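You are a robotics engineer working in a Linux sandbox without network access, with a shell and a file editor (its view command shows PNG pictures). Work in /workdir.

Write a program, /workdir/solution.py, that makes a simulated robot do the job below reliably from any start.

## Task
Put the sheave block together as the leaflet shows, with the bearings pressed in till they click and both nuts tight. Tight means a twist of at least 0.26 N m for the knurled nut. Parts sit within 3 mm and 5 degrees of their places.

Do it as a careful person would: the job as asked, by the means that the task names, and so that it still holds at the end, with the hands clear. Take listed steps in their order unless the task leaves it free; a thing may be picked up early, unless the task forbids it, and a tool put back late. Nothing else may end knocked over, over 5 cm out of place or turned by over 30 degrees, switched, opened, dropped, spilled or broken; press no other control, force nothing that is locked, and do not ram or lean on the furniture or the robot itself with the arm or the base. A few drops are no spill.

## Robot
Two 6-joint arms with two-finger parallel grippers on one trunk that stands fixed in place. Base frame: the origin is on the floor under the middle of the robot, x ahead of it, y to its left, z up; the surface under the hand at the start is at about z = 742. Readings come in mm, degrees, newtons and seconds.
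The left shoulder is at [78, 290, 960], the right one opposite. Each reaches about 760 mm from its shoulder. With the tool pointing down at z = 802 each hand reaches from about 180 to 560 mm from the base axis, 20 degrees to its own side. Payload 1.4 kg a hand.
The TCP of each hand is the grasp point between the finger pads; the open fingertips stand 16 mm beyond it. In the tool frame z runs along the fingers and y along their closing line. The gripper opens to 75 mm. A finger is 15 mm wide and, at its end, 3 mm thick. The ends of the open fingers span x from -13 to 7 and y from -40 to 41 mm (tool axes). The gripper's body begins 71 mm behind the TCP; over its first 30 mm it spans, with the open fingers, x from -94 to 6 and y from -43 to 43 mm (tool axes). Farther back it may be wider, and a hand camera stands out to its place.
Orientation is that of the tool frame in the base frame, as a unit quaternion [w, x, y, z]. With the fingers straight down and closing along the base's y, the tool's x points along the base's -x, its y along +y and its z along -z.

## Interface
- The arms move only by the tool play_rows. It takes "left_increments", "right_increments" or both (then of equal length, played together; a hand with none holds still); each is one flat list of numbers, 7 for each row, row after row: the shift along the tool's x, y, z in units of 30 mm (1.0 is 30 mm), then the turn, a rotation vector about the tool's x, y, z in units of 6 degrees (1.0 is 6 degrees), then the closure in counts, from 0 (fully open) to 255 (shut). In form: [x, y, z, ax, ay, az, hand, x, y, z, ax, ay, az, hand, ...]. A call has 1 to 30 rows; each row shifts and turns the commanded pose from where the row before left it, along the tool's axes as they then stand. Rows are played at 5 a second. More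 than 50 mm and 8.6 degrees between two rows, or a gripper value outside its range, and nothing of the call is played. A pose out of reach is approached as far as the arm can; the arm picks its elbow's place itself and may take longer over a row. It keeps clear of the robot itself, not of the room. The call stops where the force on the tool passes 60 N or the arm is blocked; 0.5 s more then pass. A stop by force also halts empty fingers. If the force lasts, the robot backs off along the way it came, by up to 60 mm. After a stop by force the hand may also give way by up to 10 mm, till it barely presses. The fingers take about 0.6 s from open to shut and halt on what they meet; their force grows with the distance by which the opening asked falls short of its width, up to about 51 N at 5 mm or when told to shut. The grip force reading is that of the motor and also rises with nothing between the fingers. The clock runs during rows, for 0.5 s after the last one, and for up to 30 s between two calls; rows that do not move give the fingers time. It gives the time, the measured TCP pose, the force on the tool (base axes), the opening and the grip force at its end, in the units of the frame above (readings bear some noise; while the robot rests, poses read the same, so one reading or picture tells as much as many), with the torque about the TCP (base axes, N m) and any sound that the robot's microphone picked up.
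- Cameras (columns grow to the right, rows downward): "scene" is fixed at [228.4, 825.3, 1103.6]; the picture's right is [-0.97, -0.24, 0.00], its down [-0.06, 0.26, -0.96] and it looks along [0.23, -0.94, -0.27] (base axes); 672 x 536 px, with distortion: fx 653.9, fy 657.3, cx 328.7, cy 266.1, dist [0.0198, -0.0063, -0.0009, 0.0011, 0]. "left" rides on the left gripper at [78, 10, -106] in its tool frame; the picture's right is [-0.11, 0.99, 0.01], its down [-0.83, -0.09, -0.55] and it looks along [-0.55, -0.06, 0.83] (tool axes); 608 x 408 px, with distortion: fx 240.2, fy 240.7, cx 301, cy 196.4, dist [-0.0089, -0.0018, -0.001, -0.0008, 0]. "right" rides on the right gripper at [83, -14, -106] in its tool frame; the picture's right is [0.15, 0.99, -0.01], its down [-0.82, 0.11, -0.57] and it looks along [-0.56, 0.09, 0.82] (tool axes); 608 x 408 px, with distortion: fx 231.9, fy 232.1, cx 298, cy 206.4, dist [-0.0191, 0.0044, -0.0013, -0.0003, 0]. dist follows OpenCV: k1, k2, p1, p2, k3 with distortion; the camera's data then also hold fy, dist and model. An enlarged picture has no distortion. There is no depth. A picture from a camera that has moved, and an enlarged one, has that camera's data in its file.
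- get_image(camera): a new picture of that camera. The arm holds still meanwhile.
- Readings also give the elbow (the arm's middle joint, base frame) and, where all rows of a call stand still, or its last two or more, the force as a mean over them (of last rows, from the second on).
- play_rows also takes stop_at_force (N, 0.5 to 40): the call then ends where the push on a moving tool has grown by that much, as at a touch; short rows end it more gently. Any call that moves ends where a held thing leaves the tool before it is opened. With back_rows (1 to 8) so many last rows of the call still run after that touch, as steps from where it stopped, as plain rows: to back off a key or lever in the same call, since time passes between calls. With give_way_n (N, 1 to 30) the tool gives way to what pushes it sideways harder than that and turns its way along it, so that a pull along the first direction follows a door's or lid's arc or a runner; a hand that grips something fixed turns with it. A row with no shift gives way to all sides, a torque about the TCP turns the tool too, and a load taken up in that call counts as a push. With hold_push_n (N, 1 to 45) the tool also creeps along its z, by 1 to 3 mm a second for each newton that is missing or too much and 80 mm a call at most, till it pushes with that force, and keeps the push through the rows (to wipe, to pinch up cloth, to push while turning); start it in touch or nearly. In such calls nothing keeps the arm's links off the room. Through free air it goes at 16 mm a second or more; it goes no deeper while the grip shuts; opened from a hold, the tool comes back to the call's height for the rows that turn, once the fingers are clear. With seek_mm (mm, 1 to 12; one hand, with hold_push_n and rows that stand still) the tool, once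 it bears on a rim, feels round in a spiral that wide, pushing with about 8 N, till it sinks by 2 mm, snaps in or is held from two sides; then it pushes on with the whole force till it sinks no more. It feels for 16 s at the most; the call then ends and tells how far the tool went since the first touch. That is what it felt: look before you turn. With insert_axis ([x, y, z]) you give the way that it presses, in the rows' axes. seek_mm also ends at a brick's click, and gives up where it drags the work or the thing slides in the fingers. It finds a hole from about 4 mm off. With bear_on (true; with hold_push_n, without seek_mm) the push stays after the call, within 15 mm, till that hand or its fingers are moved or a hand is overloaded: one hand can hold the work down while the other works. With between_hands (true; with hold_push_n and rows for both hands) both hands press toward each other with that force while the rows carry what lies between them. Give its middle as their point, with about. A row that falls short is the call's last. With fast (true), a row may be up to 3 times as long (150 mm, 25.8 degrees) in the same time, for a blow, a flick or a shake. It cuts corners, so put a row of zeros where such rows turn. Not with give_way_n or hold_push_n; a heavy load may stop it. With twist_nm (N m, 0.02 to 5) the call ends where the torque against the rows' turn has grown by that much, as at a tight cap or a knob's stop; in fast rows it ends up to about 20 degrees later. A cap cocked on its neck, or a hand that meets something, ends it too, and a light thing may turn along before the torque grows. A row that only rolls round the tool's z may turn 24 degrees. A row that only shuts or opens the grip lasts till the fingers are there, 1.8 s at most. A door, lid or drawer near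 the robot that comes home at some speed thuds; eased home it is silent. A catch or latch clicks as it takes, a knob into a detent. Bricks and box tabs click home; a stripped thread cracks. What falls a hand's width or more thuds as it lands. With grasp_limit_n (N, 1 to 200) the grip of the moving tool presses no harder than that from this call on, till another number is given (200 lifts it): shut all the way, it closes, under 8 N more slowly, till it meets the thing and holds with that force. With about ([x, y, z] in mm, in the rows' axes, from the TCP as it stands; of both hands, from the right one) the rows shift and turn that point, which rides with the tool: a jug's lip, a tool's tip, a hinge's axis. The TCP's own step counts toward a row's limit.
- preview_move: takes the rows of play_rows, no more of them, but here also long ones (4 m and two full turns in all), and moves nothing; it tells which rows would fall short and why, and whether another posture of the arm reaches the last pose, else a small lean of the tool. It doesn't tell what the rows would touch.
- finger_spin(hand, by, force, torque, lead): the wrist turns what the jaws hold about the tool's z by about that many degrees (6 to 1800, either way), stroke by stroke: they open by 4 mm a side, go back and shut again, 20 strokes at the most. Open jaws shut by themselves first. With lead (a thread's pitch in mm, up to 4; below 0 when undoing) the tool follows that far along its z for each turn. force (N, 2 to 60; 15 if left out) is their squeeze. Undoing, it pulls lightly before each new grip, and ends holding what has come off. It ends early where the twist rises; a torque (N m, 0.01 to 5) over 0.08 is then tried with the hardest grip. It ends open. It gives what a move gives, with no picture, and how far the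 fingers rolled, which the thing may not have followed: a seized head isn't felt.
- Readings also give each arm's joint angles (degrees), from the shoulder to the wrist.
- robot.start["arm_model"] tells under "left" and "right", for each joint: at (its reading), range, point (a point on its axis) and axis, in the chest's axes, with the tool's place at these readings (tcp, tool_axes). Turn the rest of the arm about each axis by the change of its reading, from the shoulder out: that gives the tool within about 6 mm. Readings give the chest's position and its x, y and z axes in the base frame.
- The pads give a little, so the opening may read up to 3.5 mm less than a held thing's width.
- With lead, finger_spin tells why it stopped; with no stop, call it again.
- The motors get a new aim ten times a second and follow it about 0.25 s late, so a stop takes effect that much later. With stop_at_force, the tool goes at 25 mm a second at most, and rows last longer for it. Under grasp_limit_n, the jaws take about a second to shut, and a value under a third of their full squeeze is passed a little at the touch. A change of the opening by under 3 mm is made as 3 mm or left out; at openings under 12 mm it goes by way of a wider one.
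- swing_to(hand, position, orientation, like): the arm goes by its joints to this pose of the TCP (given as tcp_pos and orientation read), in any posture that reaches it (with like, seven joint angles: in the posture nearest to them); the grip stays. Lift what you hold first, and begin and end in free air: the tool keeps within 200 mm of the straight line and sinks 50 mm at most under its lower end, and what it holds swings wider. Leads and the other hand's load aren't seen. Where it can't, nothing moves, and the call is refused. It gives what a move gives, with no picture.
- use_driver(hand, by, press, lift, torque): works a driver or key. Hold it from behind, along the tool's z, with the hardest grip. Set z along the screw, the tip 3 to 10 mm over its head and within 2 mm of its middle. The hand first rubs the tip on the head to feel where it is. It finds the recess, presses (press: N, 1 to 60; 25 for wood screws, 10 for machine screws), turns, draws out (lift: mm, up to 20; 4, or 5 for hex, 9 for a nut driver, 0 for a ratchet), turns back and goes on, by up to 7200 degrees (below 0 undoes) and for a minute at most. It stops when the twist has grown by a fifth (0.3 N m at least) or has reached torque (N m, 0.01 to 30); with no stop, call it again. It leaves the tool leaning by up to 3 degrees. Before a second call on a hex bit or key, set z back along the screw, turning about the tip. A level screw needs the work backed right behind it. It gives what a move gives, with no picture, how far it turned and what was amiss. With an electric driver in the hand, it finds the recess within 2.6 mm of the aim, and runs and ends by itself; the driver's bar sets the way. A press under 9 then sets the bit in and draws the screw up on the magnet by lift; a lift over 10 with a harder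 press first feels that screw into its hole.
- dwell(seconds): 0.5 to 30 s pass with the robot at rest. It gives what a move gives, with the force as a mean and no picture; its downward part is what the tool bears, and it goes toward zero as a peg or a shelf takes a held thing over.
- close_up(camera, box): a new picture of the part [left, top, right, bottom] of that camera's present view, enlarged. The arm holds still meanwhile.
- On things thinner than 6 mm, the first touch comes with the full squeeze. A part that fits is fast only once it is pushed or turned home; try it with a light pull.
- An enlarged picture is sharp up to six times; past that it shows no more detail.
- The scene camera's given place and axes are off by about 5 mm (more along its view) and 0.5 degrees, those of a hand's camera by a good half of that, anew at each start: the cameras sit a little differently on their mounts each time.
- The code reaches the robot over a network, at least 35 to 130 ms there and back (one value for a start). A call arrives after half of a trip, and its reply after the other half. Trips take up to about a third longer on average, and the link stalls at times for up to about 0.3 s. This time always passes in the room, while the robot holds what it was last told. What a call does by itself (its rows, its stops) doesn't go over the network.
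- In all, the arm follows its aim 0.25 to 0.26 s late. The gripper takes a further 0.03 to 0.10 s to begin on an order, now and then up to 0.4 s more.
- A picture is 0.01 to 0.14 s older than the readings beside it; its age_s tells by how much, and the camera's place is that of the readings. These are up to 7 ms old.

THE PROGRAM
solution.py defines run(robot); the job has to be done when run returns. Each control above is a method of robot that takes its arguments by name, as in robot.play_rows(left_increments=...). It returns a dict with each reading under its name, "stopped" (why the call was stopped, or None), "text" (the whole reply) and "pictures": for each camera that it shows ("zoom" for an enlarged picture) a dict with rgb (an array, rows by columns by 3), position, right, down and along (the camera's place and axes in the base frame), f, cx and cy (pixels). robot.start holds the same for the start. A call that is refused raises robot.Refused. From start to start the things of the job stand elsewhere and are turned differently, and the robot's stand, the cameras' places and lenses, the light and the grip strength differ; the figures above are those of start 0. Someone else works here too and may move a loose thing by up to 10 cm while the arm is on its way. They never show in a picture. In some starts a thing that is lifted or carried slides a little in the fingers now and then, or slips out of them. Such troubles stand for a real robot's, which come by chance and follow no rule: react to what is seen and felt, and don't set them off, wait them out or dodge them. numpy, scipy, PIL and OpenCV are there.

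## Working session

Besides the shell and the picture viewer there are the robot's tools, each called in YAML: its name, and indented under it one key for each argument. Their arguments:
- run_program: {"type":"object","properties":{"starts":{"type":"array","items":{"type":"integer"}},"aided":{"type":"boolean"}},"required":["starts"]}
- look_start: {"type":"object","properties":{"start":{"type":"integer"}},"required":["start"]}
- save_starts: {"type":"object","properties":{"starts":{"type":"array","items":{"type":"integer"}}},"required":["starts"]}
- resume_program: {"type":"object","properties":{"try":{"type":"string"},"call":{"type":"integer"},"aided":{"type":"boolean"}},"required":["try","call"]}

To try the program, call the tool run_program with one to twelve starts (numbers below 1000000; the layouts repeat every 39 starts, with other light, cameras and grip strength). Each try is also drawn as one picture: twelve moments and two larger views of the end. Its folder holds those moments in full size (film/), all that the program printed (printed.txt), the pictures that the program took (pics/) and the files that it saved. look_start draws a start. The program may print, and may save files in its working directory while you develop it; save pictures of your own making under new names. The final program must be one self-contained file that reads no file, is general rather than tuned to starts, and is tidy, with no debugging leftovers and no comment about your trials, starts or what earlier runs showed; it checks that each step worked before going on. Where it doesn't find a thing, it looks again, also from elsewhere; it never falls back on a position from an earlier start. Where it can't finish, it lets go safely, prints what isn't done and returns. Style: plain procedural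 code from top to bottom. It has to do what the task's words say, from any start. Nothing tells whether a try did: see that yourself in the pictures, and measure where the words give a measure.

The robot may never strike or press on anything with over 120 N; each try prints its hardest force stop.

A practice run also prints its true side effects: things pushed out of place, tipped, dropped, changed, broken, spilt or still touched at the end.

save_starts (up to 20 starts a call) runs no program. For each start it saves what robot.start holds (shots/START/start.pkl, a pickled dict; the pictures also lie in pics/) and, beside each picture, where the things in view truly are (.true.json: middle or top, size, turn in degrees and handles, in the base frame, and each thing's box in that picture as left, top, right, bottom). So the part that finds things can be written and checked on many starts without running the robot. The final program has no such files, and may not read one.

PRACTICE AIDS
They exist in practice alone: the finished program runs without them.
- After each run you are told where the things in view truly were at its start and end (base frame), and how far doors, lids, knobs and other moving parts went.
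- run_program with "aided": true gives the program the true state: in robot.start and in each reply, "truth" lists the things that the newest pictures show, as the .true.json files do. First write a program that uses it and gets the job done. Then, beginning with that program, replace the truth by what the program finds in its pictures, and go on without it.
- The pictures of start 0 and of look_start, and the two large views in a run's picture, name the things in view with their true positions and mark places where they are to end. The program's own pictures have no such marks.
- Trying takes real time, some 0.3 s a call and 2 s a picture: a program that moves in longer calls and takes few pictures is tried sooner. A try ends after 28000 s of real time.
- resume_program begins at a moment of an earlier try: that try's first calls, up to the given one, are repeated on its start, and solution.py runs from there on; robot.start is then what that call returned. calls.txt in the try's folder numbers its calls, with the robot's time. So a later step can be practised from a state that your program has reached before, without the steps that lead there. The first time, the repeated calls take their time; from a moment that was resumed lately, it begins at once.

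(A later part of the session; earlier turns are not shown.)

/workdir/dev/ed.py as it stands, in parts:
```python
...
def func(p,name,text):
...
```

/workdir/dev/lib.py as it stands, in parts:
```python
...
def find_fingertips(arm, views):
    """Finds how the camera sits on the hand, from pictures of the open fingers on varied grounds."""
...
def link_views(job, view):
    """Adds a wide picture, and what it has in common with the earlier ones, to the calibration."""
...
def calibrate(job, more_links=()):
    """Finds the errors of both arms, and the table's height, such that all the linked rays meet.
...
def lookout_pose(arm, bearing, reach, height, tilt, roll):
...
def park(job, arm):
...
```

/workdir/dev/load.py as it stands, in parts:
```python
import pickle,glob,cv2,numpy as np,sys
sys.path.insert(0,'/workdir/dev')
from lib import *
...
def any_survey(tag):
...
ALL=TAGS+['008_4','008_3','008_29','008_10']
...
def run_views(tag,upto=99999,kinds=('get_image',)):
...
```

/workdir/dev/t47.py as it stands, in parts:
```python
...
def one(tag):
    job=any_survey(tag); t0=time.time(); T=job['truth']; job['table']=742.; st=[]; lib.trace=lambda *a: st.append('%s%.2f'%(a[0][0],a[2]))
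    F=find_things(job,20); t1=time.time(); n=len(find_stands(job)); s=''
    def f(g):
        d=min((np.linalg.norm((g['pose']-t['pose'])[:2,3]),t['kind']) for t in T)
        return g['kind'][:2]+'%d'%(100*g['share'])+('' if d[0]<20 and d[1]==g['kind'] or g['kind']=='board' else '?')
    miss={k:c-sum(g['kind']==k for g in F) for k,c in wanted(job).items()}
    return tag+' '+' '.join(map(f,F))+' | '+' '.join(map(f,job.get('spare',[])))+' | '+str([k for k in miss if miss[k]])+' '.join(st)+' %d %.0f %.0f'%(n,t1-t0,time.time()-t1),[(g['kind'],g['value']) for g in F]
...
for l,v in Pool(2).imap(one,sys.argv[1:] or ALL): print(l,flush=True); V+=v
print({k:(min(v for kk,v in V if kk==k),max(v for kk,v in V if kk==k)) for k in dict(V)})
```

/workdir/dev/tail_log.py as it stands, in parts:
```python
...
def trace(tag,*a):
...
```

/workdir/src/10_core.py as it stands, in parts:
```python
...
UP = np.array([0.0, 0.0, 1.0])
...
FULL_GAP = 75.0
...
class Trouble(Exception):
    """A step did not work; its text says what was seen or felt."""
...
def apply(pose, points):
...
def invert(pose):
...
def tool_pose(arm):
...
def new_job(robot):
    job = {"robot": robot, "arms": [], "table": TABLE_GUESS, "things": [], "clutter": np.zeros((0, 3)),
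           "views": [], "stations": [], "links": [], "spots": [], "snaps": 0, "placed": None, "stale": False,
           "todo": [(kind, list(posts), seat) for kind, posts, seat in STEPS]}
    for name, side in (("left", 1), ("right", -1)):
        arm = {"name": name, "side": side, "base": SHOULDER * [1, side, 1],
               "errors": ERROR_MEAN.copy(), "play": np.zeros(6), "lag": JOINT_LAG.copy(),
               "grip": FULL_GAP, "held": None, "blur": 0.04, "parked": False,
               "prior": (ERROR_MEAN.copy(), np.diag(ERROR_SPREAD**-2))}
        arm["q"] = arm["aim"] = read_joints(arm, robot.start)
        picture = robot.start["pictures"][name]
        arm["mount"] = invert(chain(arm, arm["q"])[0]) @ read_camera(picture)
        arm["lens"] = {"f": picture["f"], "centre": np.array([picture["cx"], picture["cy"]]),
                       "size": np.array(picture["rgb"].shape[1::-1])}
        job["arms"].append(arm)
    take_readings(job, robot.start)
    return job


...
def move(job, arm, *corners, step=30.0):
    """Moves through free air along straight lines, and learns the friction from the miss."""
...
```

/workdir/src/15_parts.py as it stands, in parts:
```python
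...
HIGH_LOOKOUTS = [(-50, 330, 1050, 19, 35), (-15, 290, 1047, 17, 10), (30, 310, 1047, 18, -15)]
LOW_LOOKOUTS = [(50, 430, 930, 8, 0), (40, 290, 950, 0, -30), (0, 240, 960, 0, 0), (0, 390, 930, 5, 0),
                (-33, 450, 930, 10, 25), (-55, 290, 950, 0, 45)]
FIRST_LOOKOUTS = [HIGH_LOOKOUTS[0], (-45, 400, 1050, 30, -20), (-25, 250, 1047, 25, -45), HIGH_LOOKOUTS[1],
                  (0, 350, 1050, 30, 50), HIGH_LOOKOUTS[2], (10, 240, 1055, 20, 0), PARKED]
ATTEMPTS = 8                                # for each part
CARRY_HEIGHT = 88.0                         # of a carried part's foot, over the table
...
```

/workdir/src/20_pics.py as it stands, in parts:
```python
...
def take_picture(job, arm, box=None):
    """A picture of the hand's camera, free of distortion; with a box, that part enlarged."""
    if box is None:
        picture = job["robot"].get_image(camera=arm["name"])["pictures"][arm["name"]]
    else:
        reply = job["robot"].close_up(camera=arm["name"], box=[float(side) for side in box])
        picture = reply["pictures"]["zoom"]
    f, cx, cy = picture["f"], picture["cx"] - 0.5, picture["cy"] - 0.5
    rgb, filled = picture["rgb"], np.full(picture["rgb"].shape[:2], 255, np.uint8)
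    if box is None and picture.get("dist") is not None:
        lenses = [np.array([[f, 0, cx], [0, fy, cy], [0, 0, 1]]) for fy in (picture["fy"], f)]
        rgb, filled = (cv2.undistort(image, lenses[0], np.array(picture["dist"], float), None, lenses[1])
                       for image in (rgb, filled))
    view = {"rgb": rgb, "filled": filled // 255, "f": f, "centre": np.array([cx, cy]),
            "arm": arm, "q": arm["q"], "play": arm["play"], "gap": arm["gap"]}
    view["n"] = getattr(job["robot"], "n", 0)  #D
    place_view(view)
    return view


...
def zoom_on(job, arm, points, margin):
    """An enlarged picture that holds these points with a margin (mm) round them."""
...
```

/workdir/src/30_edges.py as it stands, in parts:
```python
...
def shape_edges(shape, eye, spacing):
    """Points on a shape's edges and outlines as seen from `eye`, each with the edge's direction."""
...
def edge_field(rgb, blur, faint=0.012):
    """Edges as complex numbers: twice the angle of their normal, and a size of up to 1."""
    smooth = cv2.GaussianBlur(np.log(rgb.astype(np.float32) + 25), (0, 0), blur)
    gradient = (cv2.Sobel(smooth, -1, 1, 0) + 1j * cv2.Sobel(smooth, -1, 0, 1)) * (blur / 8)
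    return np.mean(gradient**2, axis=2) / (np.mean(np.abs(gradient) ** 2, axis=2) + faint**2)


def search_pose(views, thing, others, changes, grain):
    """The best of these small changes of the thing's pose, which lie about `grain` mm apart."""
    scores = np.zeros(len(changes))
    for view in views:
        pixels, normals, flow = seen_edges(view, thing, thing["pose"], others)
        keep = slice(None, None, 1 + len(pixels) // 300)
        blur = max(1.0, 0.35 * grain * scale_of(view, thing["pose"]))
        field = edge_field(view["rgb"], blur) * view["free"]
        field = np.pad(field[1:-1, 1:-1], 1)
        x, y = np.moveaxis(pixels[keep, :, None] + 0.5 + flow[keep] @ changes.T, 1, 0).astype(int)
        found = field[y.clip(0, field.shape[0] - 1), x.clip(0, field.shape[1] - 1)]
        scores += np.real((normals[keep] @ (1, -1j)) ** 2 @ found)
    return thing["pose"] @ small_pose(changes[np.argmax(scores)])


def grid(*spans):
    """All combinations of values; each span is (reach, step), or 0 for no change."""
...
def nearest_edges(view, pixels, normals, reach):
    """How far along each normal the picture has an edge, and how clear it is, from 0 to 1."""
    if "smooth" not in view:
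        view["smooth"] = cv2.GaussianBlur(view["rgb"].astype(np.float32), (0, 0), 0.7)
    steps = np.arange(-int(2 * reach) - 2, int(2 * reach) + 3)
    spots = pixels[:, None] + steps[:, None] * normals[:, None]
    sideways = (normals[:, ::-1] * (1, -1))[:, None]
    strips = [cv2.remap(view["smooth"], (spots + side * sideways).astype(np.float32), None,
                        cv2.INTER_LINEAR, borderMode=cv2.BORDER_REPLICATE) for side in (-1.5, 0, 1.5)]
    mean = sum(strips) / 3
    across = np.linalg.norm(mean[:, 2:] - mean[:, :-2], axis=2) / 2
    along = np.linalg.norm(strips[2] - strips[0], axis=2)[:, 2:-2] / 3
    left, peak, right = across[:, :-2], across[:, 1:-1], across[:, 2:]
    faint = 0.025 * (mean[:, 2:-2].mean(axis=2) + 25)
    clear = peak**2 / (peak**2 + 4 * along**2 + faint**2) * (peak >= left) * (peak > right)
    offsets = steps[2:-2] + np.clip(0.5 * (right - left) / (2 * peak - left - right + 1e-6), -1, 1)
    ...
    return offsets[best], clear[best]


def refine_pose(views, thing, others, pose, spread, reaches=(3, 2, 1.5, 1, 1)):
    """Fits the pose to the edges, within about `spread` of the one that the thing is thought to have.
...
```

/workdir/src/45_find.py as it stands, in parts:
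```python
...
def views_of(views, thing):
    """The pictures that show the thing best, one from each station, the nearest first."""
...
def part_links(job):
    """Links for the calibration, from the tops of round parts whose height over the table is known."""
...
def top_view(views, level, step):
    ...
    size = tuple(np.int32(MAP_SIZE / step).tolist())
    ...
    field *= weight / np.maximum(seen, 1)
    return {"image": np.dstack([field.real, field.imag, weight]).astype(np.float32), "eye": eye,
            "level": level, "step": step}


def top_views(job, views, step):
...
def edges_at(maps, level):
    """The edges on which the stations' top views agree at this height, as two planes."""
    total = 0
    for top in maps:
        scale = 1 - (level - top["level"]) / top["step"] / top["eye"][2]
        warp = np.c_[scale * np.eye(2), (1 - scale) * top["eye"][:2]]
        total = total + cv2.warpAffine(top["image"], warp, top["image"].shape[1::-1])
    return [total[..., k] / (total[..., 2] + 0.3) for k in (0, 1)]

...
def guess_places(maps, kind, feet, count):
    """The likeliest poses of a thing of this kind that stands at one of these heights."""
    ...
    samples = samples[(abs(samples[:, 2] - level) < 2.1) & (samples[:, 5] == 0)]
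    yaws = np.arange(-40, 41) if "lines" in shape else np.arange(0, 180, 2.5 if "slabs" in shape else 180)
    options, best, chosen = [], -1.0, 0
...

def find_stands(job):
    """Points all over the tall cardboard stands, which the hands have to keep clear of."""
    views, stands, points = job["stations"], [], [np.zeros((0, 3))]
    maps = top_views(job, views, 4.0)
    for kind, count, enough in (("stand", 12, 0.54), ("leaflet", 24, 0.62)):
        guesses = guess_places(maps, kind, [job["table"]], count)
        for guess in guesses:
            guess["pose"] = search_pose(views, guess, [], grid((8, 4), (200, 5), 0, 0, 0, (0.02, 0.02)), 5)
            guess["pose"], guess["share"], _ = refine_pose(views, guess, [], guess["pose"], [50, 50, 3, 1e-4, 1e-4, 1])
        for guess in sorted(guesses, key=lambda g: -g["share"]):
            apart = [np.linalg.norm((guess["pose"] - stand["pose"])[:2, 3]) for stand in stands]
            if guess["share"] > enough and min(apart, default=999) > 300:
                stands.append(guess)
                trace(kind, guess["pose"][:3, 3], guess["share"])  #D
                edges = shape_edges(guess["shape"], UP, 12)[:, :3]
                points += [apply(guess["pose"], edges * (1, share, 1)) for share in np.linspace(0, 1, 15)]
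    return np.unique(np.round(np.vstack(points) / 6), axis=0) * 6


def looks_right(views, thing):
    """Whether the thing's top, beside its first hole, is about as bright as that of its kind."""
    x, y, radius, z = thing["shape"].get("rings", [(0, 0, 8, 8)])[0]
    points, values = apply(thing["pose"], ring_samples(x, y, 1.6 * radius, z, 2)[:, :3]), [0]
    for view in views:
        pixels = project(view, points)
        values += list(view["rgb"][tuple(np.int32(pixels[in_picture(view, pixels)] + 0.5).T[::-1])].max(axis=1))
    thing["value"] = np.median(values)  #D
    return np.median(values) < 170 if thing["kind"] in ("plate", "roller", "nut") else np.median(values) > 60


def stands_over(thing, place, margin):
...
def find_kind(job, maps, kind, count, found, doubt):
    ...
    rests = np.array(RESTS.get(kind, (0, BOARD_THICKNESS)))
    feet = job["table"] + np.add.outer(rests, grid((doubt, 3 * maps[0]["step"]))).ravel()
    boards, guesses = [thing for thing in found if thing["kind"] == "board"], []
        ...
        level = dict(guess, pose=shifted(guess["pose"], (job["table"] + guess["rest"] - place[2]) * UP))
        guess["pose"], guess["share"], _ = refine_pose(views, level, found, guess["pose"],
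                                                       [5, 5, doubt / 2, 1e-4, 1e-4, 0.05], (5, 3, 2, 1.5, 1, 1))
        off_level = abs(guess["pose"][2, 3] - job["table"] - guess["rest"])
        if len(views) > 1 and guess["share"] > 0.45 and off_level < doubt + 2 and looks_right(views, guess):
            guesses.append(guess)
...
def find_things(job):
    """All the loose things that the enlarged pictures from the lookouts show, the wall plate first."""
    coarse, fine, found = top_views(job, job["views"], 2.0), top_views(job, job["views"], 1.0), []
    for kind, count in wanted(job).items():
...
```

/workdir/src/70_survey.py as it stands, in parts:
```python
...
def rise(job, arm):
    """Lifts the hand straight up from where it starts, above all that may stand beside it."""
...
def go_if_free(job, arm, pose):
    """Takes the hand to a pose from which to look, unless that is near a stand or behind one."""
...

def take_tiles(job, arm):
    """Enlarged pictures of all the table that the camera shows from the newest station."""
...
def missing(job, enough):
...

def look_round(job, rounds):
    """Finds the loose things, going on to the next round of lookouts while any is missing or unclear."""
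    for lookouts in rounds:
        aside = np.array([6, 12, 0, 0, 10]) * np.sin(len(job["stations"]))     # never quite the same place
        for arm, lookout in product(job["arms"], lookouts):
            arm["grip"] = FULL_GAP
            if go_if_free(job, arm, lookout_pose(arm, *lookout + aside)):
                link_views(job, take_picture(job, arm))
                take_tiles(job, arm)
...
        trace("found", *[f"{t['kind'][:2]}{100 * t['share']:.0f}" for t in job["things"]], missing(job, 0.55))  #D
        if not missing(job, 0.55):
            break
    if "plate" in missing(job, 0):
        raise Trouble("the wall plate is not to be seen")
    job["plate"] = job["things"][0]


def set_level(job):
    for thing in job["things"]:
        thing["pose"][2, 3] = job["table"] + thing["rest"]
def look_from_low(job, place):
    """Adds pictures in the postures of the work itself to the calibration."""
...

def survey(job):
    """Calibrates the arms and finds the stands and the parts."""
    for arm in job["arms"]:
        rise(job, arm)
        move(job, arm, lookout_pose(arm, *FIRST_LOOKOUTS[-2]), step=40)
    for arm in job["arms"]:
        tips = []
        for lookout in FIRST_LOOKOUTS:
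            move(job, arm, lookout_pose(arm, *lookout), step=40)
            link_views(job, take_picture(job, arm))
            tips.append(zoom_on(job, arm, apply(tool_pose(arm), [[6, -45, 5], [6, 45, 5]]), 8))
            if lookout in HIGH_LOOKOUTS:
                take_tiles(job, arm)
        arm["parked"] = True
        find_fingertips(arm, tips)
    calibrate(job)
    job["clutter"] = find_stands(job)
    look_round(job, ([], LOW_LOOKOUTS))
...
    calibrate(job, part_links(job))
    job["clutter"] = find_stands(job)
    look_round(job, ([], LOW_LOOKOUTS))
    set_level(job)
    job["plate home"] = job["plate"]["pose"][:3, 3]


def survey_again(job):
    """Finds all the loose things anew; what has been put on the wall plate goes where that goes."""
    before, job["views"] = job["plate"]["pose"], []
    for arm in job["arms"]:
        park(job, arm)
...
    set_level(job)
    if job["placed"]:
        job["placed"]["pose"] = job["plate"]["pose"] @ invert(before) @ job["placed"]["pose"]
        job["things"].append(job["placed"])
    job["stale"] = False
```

```bash
cd /workdir && python3 - <<'E'
import sys; sys.path.insert(0,'/workdir/dev'); from ed import *
sub('20_pics.py','''np.full(picture["rgb"].shape[:2], 255, np.uint8)''','''np.broadcast_to(np.uint8(1), picture["rgb"].shape[:2])''',
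'''for image in (rgb, filled))
''','''for image in (rgb, 255 * filled))
        filled //= 255
''','"filled": filled // 255','"filled": filled')
sub('30_edges.py','''    if "smooth" not in view:
        view["smooth"] = cv2.GaussianBlur(view["rgb"].astype(np.float32), (0, 0), 0.7)
    steps = np.arange(-int(2 * reach) - 2, int(2 * reach) + 3)
    spots = pixels[:, None] + steps[:, None] * normals[:, None]
''','''    steps = np.arange(-int(2 * reach) - 2, int(2 * reach) + 3)
    low, high = (np.int32(bound(pixels, axis=0) + bound(steps) + pad).clip(0) for bound, pad in ((np.min, -5), (np.max, 6)))
    smooth = cv2.GaussianBlur(view["rgb"][low[1]:high[1], low[0]:high[0]].astype(np.float32), (0, 0), 0.7)
    spots = (pixels - low)[:, None] + steps[:, None] * normals[:, None]
''','cv2.remap(view["smooth"],','cv2.remap(smooth,',
'''    gradient = (cv2.Sobel(smooth, -1, 1, 0) + 1j * cv2.Sobel(smooth, -1, 0, 1)) * (blur / 8)
    return np.mean(gradient**2, axis=2) / (np.mean(np.abs(gradient) ** 2, axis=2) + faint**2)
''','''    dx, dy = (cv2.Sobel(smooth, -1, 1 - k, k, scale=blur / 8) for k in (0, 1))
    xx, xy, yy = (cv2.transform(a * b, np.full((1, 3), 1 / 3)) for a, b in ((dx, dx), (dx, dy), (dy, dy)))
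    return (xx - yy + 2j * xy) / (xx + yy + faint**2)
''','''        keep = slice(None''','''        if not len(pixels):
            continue
        keep = slice(None''')
sub('45_find.py','''np.dstack([field.real, field.imag, weight]).astype(np.float32), "eye": eye,
            "level": level, "step": step}''','''np.uint8(128.5 + 127 * np.dstack([field.real, field.imag, weight.astype(np.float32)])),
            "eye": eye, "level": level, "step": step}''','''    total = 0
    for top in maps:''','''    total = np.full(maps[0]["image"].shape, -128 * len(maps), np.int16)
    for top in maps:''','''total = total + cv2.warpAffine(top["image"], warp, top["image"].shape[1::-1])
    return [total[..., k] / (total[..., 2] + 0.3) for k in (0, 1)]''','''total += cv2.warpAffine(top["image"], warp, top["image"].shape[1::-1], borderValue=(128, 128, 128))
    return [total[..., k] / (total[..., 2] + np.float32(38)) for k in (0, 1)]''',
'2.5 if "slabs" in shape else 180','3 if "slabs" in shape else 180','job["views"], 2.0), top_views(job, job["views"], 1.0)','job["views"], 3.0), top_views(job, job["views"], 1.2)',
'grid((doubt, 3 * maps[0]["step"]))','grid((doubt, 2.7 * maps[0]["step"]))',
'''        guess["pose"], guess["share"], _ = refine_pose(views, level, found, guess["pose"],
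                                                       [5, 5, doubt / 2, 1e-4, 1e-4, 0.05], (5, 3, 2, 1.5, 1, 1))
''','''        guess["pose"] = refine_pose(views, level, found, guess["pose"], [5, 5, doubt / 2, 1e-4, 1e-4, 0.05],
                                    (6, 4, 3, 2, 2))[0]
        guess["share"] = np.mean([refine_pose([view], guess, found, guess["pose"], [1, 1] + [1e-4] * 4, (2, 1.5, 1))[1]
                                  for view in views] or 0)
''')
func('45_find.py','find_stands','''
def find_stands(job):
    """The tall cardboard stands, which the hands have to keep clear of."""
    views, stands = job["stations"], []
    maps = top_views(job, views, 4.0)
    for kind, count, enough in (("stand", 12, 0.54), ("leaflet", 24, 0.62)):
        guesses = guess_places(maps, kind, [job["table"]], count)
        for guess in guesses:
            guess["pose"] = search_pose(views, guess, [], grid((8, 4), (200, 5), 0, 0, 0, (0.02, 0.02)), 5)
            guess["pose"], guess["share"], _ = refine_pose(views, guess, [], guess["pose"], [50, 50, 3, 1e-4, 1e-4, 1])
        for guess in sorted(guesses, key=lambda g: -g["share"]):
            apart = [np.linalg.norm((guess["pose"] - stand["pose"])[:2, 3]) for stand in stands]
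            if guess["share"] > enough and min(apart, default=999) > 300:
                stands.append(dict(guess, rest=0))
                trace(kind, guess["pose"][:3, 3], guess["share"])  #D
    return stands


def points_on(stands):
    points = [apply(stand["pose"], shape_edges(stand["shape"], UP, 12)[:, :3] * (1, share, 1))
              for stand in stands for share in np.linspace(0, 1, 15)]
    return np.unique(np.round(np.vstack([np.zeros((0, 3)), *points]) / 6), axis=0) * 6


def refit(job, views, thing):
    """Sets a thing at its height over the table, and finds it again near where it was thought to be."""
    thing["pose"][2, 3] = job["table"] + thing["rest"]
    pose = search_pose(views, thing, job["things"], grid((16, 2), (16, 2), 0, 0, 0, 0), 2)
    thing["pose"] = refine_pose(views, thing, job["things"], pose, [50, 50, 0.1, 1e-4, 1e-4, 0.05])[0]
''')
func('70_survey.py','set_level','')
func('70_survey.py','take_tiles','''
def take_tiles(job, arm, station):
    """Enlarged pictures of all the table that the camera shows."""
    for left, top in product((0, 0.3125, 0.625), (0, 0.27)):
        box = np.array([left, top, left + 0.375, top + 0.375]) * np.tile(arm["lens"]["size"], 2)
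        job["views"].append(dict(take_picture(job, arm, box), station=station))
''')
func('70_survey.py','look_round','''
def look_round(job, rounds):
    """Finds the loose things, going on to the next round of lookouts while any is missing or unclear."""
    aside = np.array([6, 12, 0, 0, 10]) * np.sin(2.0 * job["surveys"])     # never twice from the same places
    job["surveys"] += 1
    for lookouts in rounds:
        for arm, lookout in product(job["arms"], lookouts):
            arm["grip"] = FULL_GAP
            if go_if_free(job, arm, lookout_pose(arm, *lookout + aside)):
                take_tiles(job, arm, len(job["stations"] or job["views"]))
                if job["stations"]:
                    link_views(job, take_picture(job, arm))
        job["things"] = find_things(job)
        trace("found", *[f"{t['kind'][:2]}{100 * t['share']:.0f}" for t in job["things"]], missing(job, SURE))  #D
        if not missing(job, SURE):
            break
    if "plate" in missing(job, 0):
        raise Trouble("the wall plate is not to be seen")
    job["plate"] = job["things"][0]
''')
func('70_survey.py','survey','''
def survey(job):
    """Calibrates the arms and finds the stands and the parts."""
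    for arm in job["arms"]:
        rise(job, arm)
        move(job, arm, lookout_pose(arm, *FIRST_LOOKOUTS[-2]), step=40)
    for arm in job["arms"]:
        tips = []
        for lookout in FIRST_LOOKOUTS:
            move(job, arm, lookout_pose(arm, *lookout), step=40)
            if lookout in HIGH_LOOKOUTS:
                take_tiles(job, arm, len(job["stations"]))
            link_views(job, take_picture(job, arm))
            tips.append(zoom_on(job, arm, apply(tool_pose(arm), [[6, -45, 5], [6, 45, 5]]), 8))
        arm["parked"] = True
        find_fingertips(arm, tips)
    calibrate(job)
    stands = find_stands(job)
    job["clutter"] = points_on(stands)
    look_round(job, ([], LOW_LOOKOUTS))
    look_from_low(job, job["plate"]["pose"][:3, 3])
    calibrate(job, part_links(job))
    for stand in stands:
        refit(job, job["stations"], stand)
    for thing in job["things"]:
        refit(job, views_of(job["views"], thing)[:5], thing)
    job.update(clutter=points_on(stands), home=job["plate"]["pose"][:3, 3], views=[], stations=[])
''')
func('70_survey.py','survey_again','''
def survey_again(job):
    """Finds all the loose things anew; what has been put on the wall plate goes where that goes."""
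    before, job["views"] = job["plate"]["pose"], []
    for arm in job["arms"]:
        park(job, arm)
    look_round(job, (HIGH_LOOKOUTS, LOW_LOOKOUTS))
    for thing in job["things"]:
        refit(job, views_of(job["views"], thing)[:5], thing)
    if job["placed"]:
        job["placed"]["pose"] = job["plate"]["pose"] @ invert(before) @ job["placed"]["pose"]
        job["things"].append(job["placed"])
    job.update(stale=False, views=[])
''')
sub('80_steps.py','job["plate home"]','job["home"]','missing(job, 0.55)','missing(job, SURE)')
sub('10_core.py','"stale": False,','"stale": False, "surveys": 0,')
sub('15_parts.py','ATTEMPTS =','SURE, POSSIBLE = 0.6, 0.5                   # shares of a thing\'s edges that the lookouts show\nATTEMPTS =')
sub('45_find.py','guess["share"] > 0.45','guess["share"] > POSSIBLE')
E
./build.sh dev/tail_log.py; cat >> dev/load.py <<'E'
def new_survey(tag,upto,first=0):
    job,V=run_views(tag,upto,('get_image','tile')); T=[v for v in V if v['kind']=='tile' and v['n']>first]
    for k,v in enumerate(T): v['station']=k//6
    job.update(views=T,stations=[v for v in V if v['kind']=='get_image'][:16],truth=job['things']); del job['plate']
    return job
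E
python3 - <<'E'
s=open('/workdir/dev/t47.py').read()
s=s.replace("job=any_survey(tag);","job=new_survey(tag.split(':')[0],int(tag.split(':')[1])) if ':' in tag else any_survey(tag); lib.POSSIBLE=.42;").replace("n=len(find_stands(job))","n=0").replace("or ALL","or ALL[:12]+['025_43:168','026_86:188']").split("print({k")[0]
open('/workdir/dev/t47.py','w').write(s)
E
OMP_NUM_THREADS=1 python3 dev/t47.py
```

```text
multiprocessing.pool.RemoteTraceback: 
"""
Traceback (most recent call last):
  File "/workdir/dev/t47.py", line 6, in one
    F=find_things(job,20); t1=time.time(); n=0; s=''
TypeError: find_things() takes 1 positional argument but 2 were given
"""

The above exception was the direct cause of the following exception:

Traceback (most recent call last):
  File "/workdir/dev/t47.py", line 13, in <module>
    for l,v in Pool(2).imap(one,sys.argv[1:] or ALL[:12]+['025_43:168','026_86:188']): print(l,flush=True); V+=v
               ~~~~~~~~~~~~^^^^^^^^^^^^^^^^^^^^^^^^^^^^^^^^^^^^^^^^^^^^^^^^^^^^^^^^^^
TypeError: find_things() takes 1 positional argument but 2 were given
```

```bash
cd /workdir && ls && wc -l src/*.py && cat build.sh && cat dev/t47.py
```

```text
__pycache__
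build.sh
dev
pics
runs
shots
solution.py
src
start0
tools.py
v
  370 src/10_core.py
   64 src/15_parts.py
   60 src/20_pics.py
  160 src/30_edges.py
  128 src/40_calib.py
  208 src/45_find.py
  125 src/50_plan.py
   55 src/55_look.py
  221 src/60_hands.py
  112 src/65_fasten.py
  105 src/70_survey.py
  147 src/80_steps.py
 1755 total
#!/bin/bash
# usage: build.sh [tail files...]   -> solution.py ; always refreshes dev/lib.py
cd /workdir
cat src/*.py > dev/lib.py
cat src/*.py "$@" > solution.py
python3 -m py_compile solution.py
from load import *
import time,lib
from multiprocessing import Pool
def one(tag):
    job=new_survey(tag.split(':')[0],int(tag.split(':')[1])) if ':' in tag else any_survey(tag); lib.POSSIBLE=.42; t0=time.time(); T=job['truth']; job['table']=742.; st=[]; lib.trace=lambda *a: st.append('%s%.2f'%(a[0][0],a[2]))
    F=find_things(job,20); t1=time.time(); n=0; s=''
    def f(g):
        d=min((np.linalg.norm((g['pose']-t['pose'])[:2,3]),t['kind']) for t in T)
        return g['kind'][:2]+'%d'%(100*g['share'])+('' if d[0]<20 and d[1]==g['kind'] or g['kind']=='board' else '?')
    miss={k:c-sum(g['kind']==k for g in F) for k,c in wanted(job).items()}
    return tag+' '+' '.join(map(f,F))+' | '+' '.join(map(f,job.get('spare',[])))+' | '+str([k for k in miss if miss[k]])+' '.join(st)+' %d %.0f %.0f'%(n,t1-t0,time.time()-t1),[(g['kind'],g['value']) for g in F]
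cv2.setNumThreads(1); V=[]
for l,v in Pool(2).imap(one,sys.argv[1:] or ALL[:12]+['025_43:168','026_86:188']): print(l,flush=True); V+=v
```

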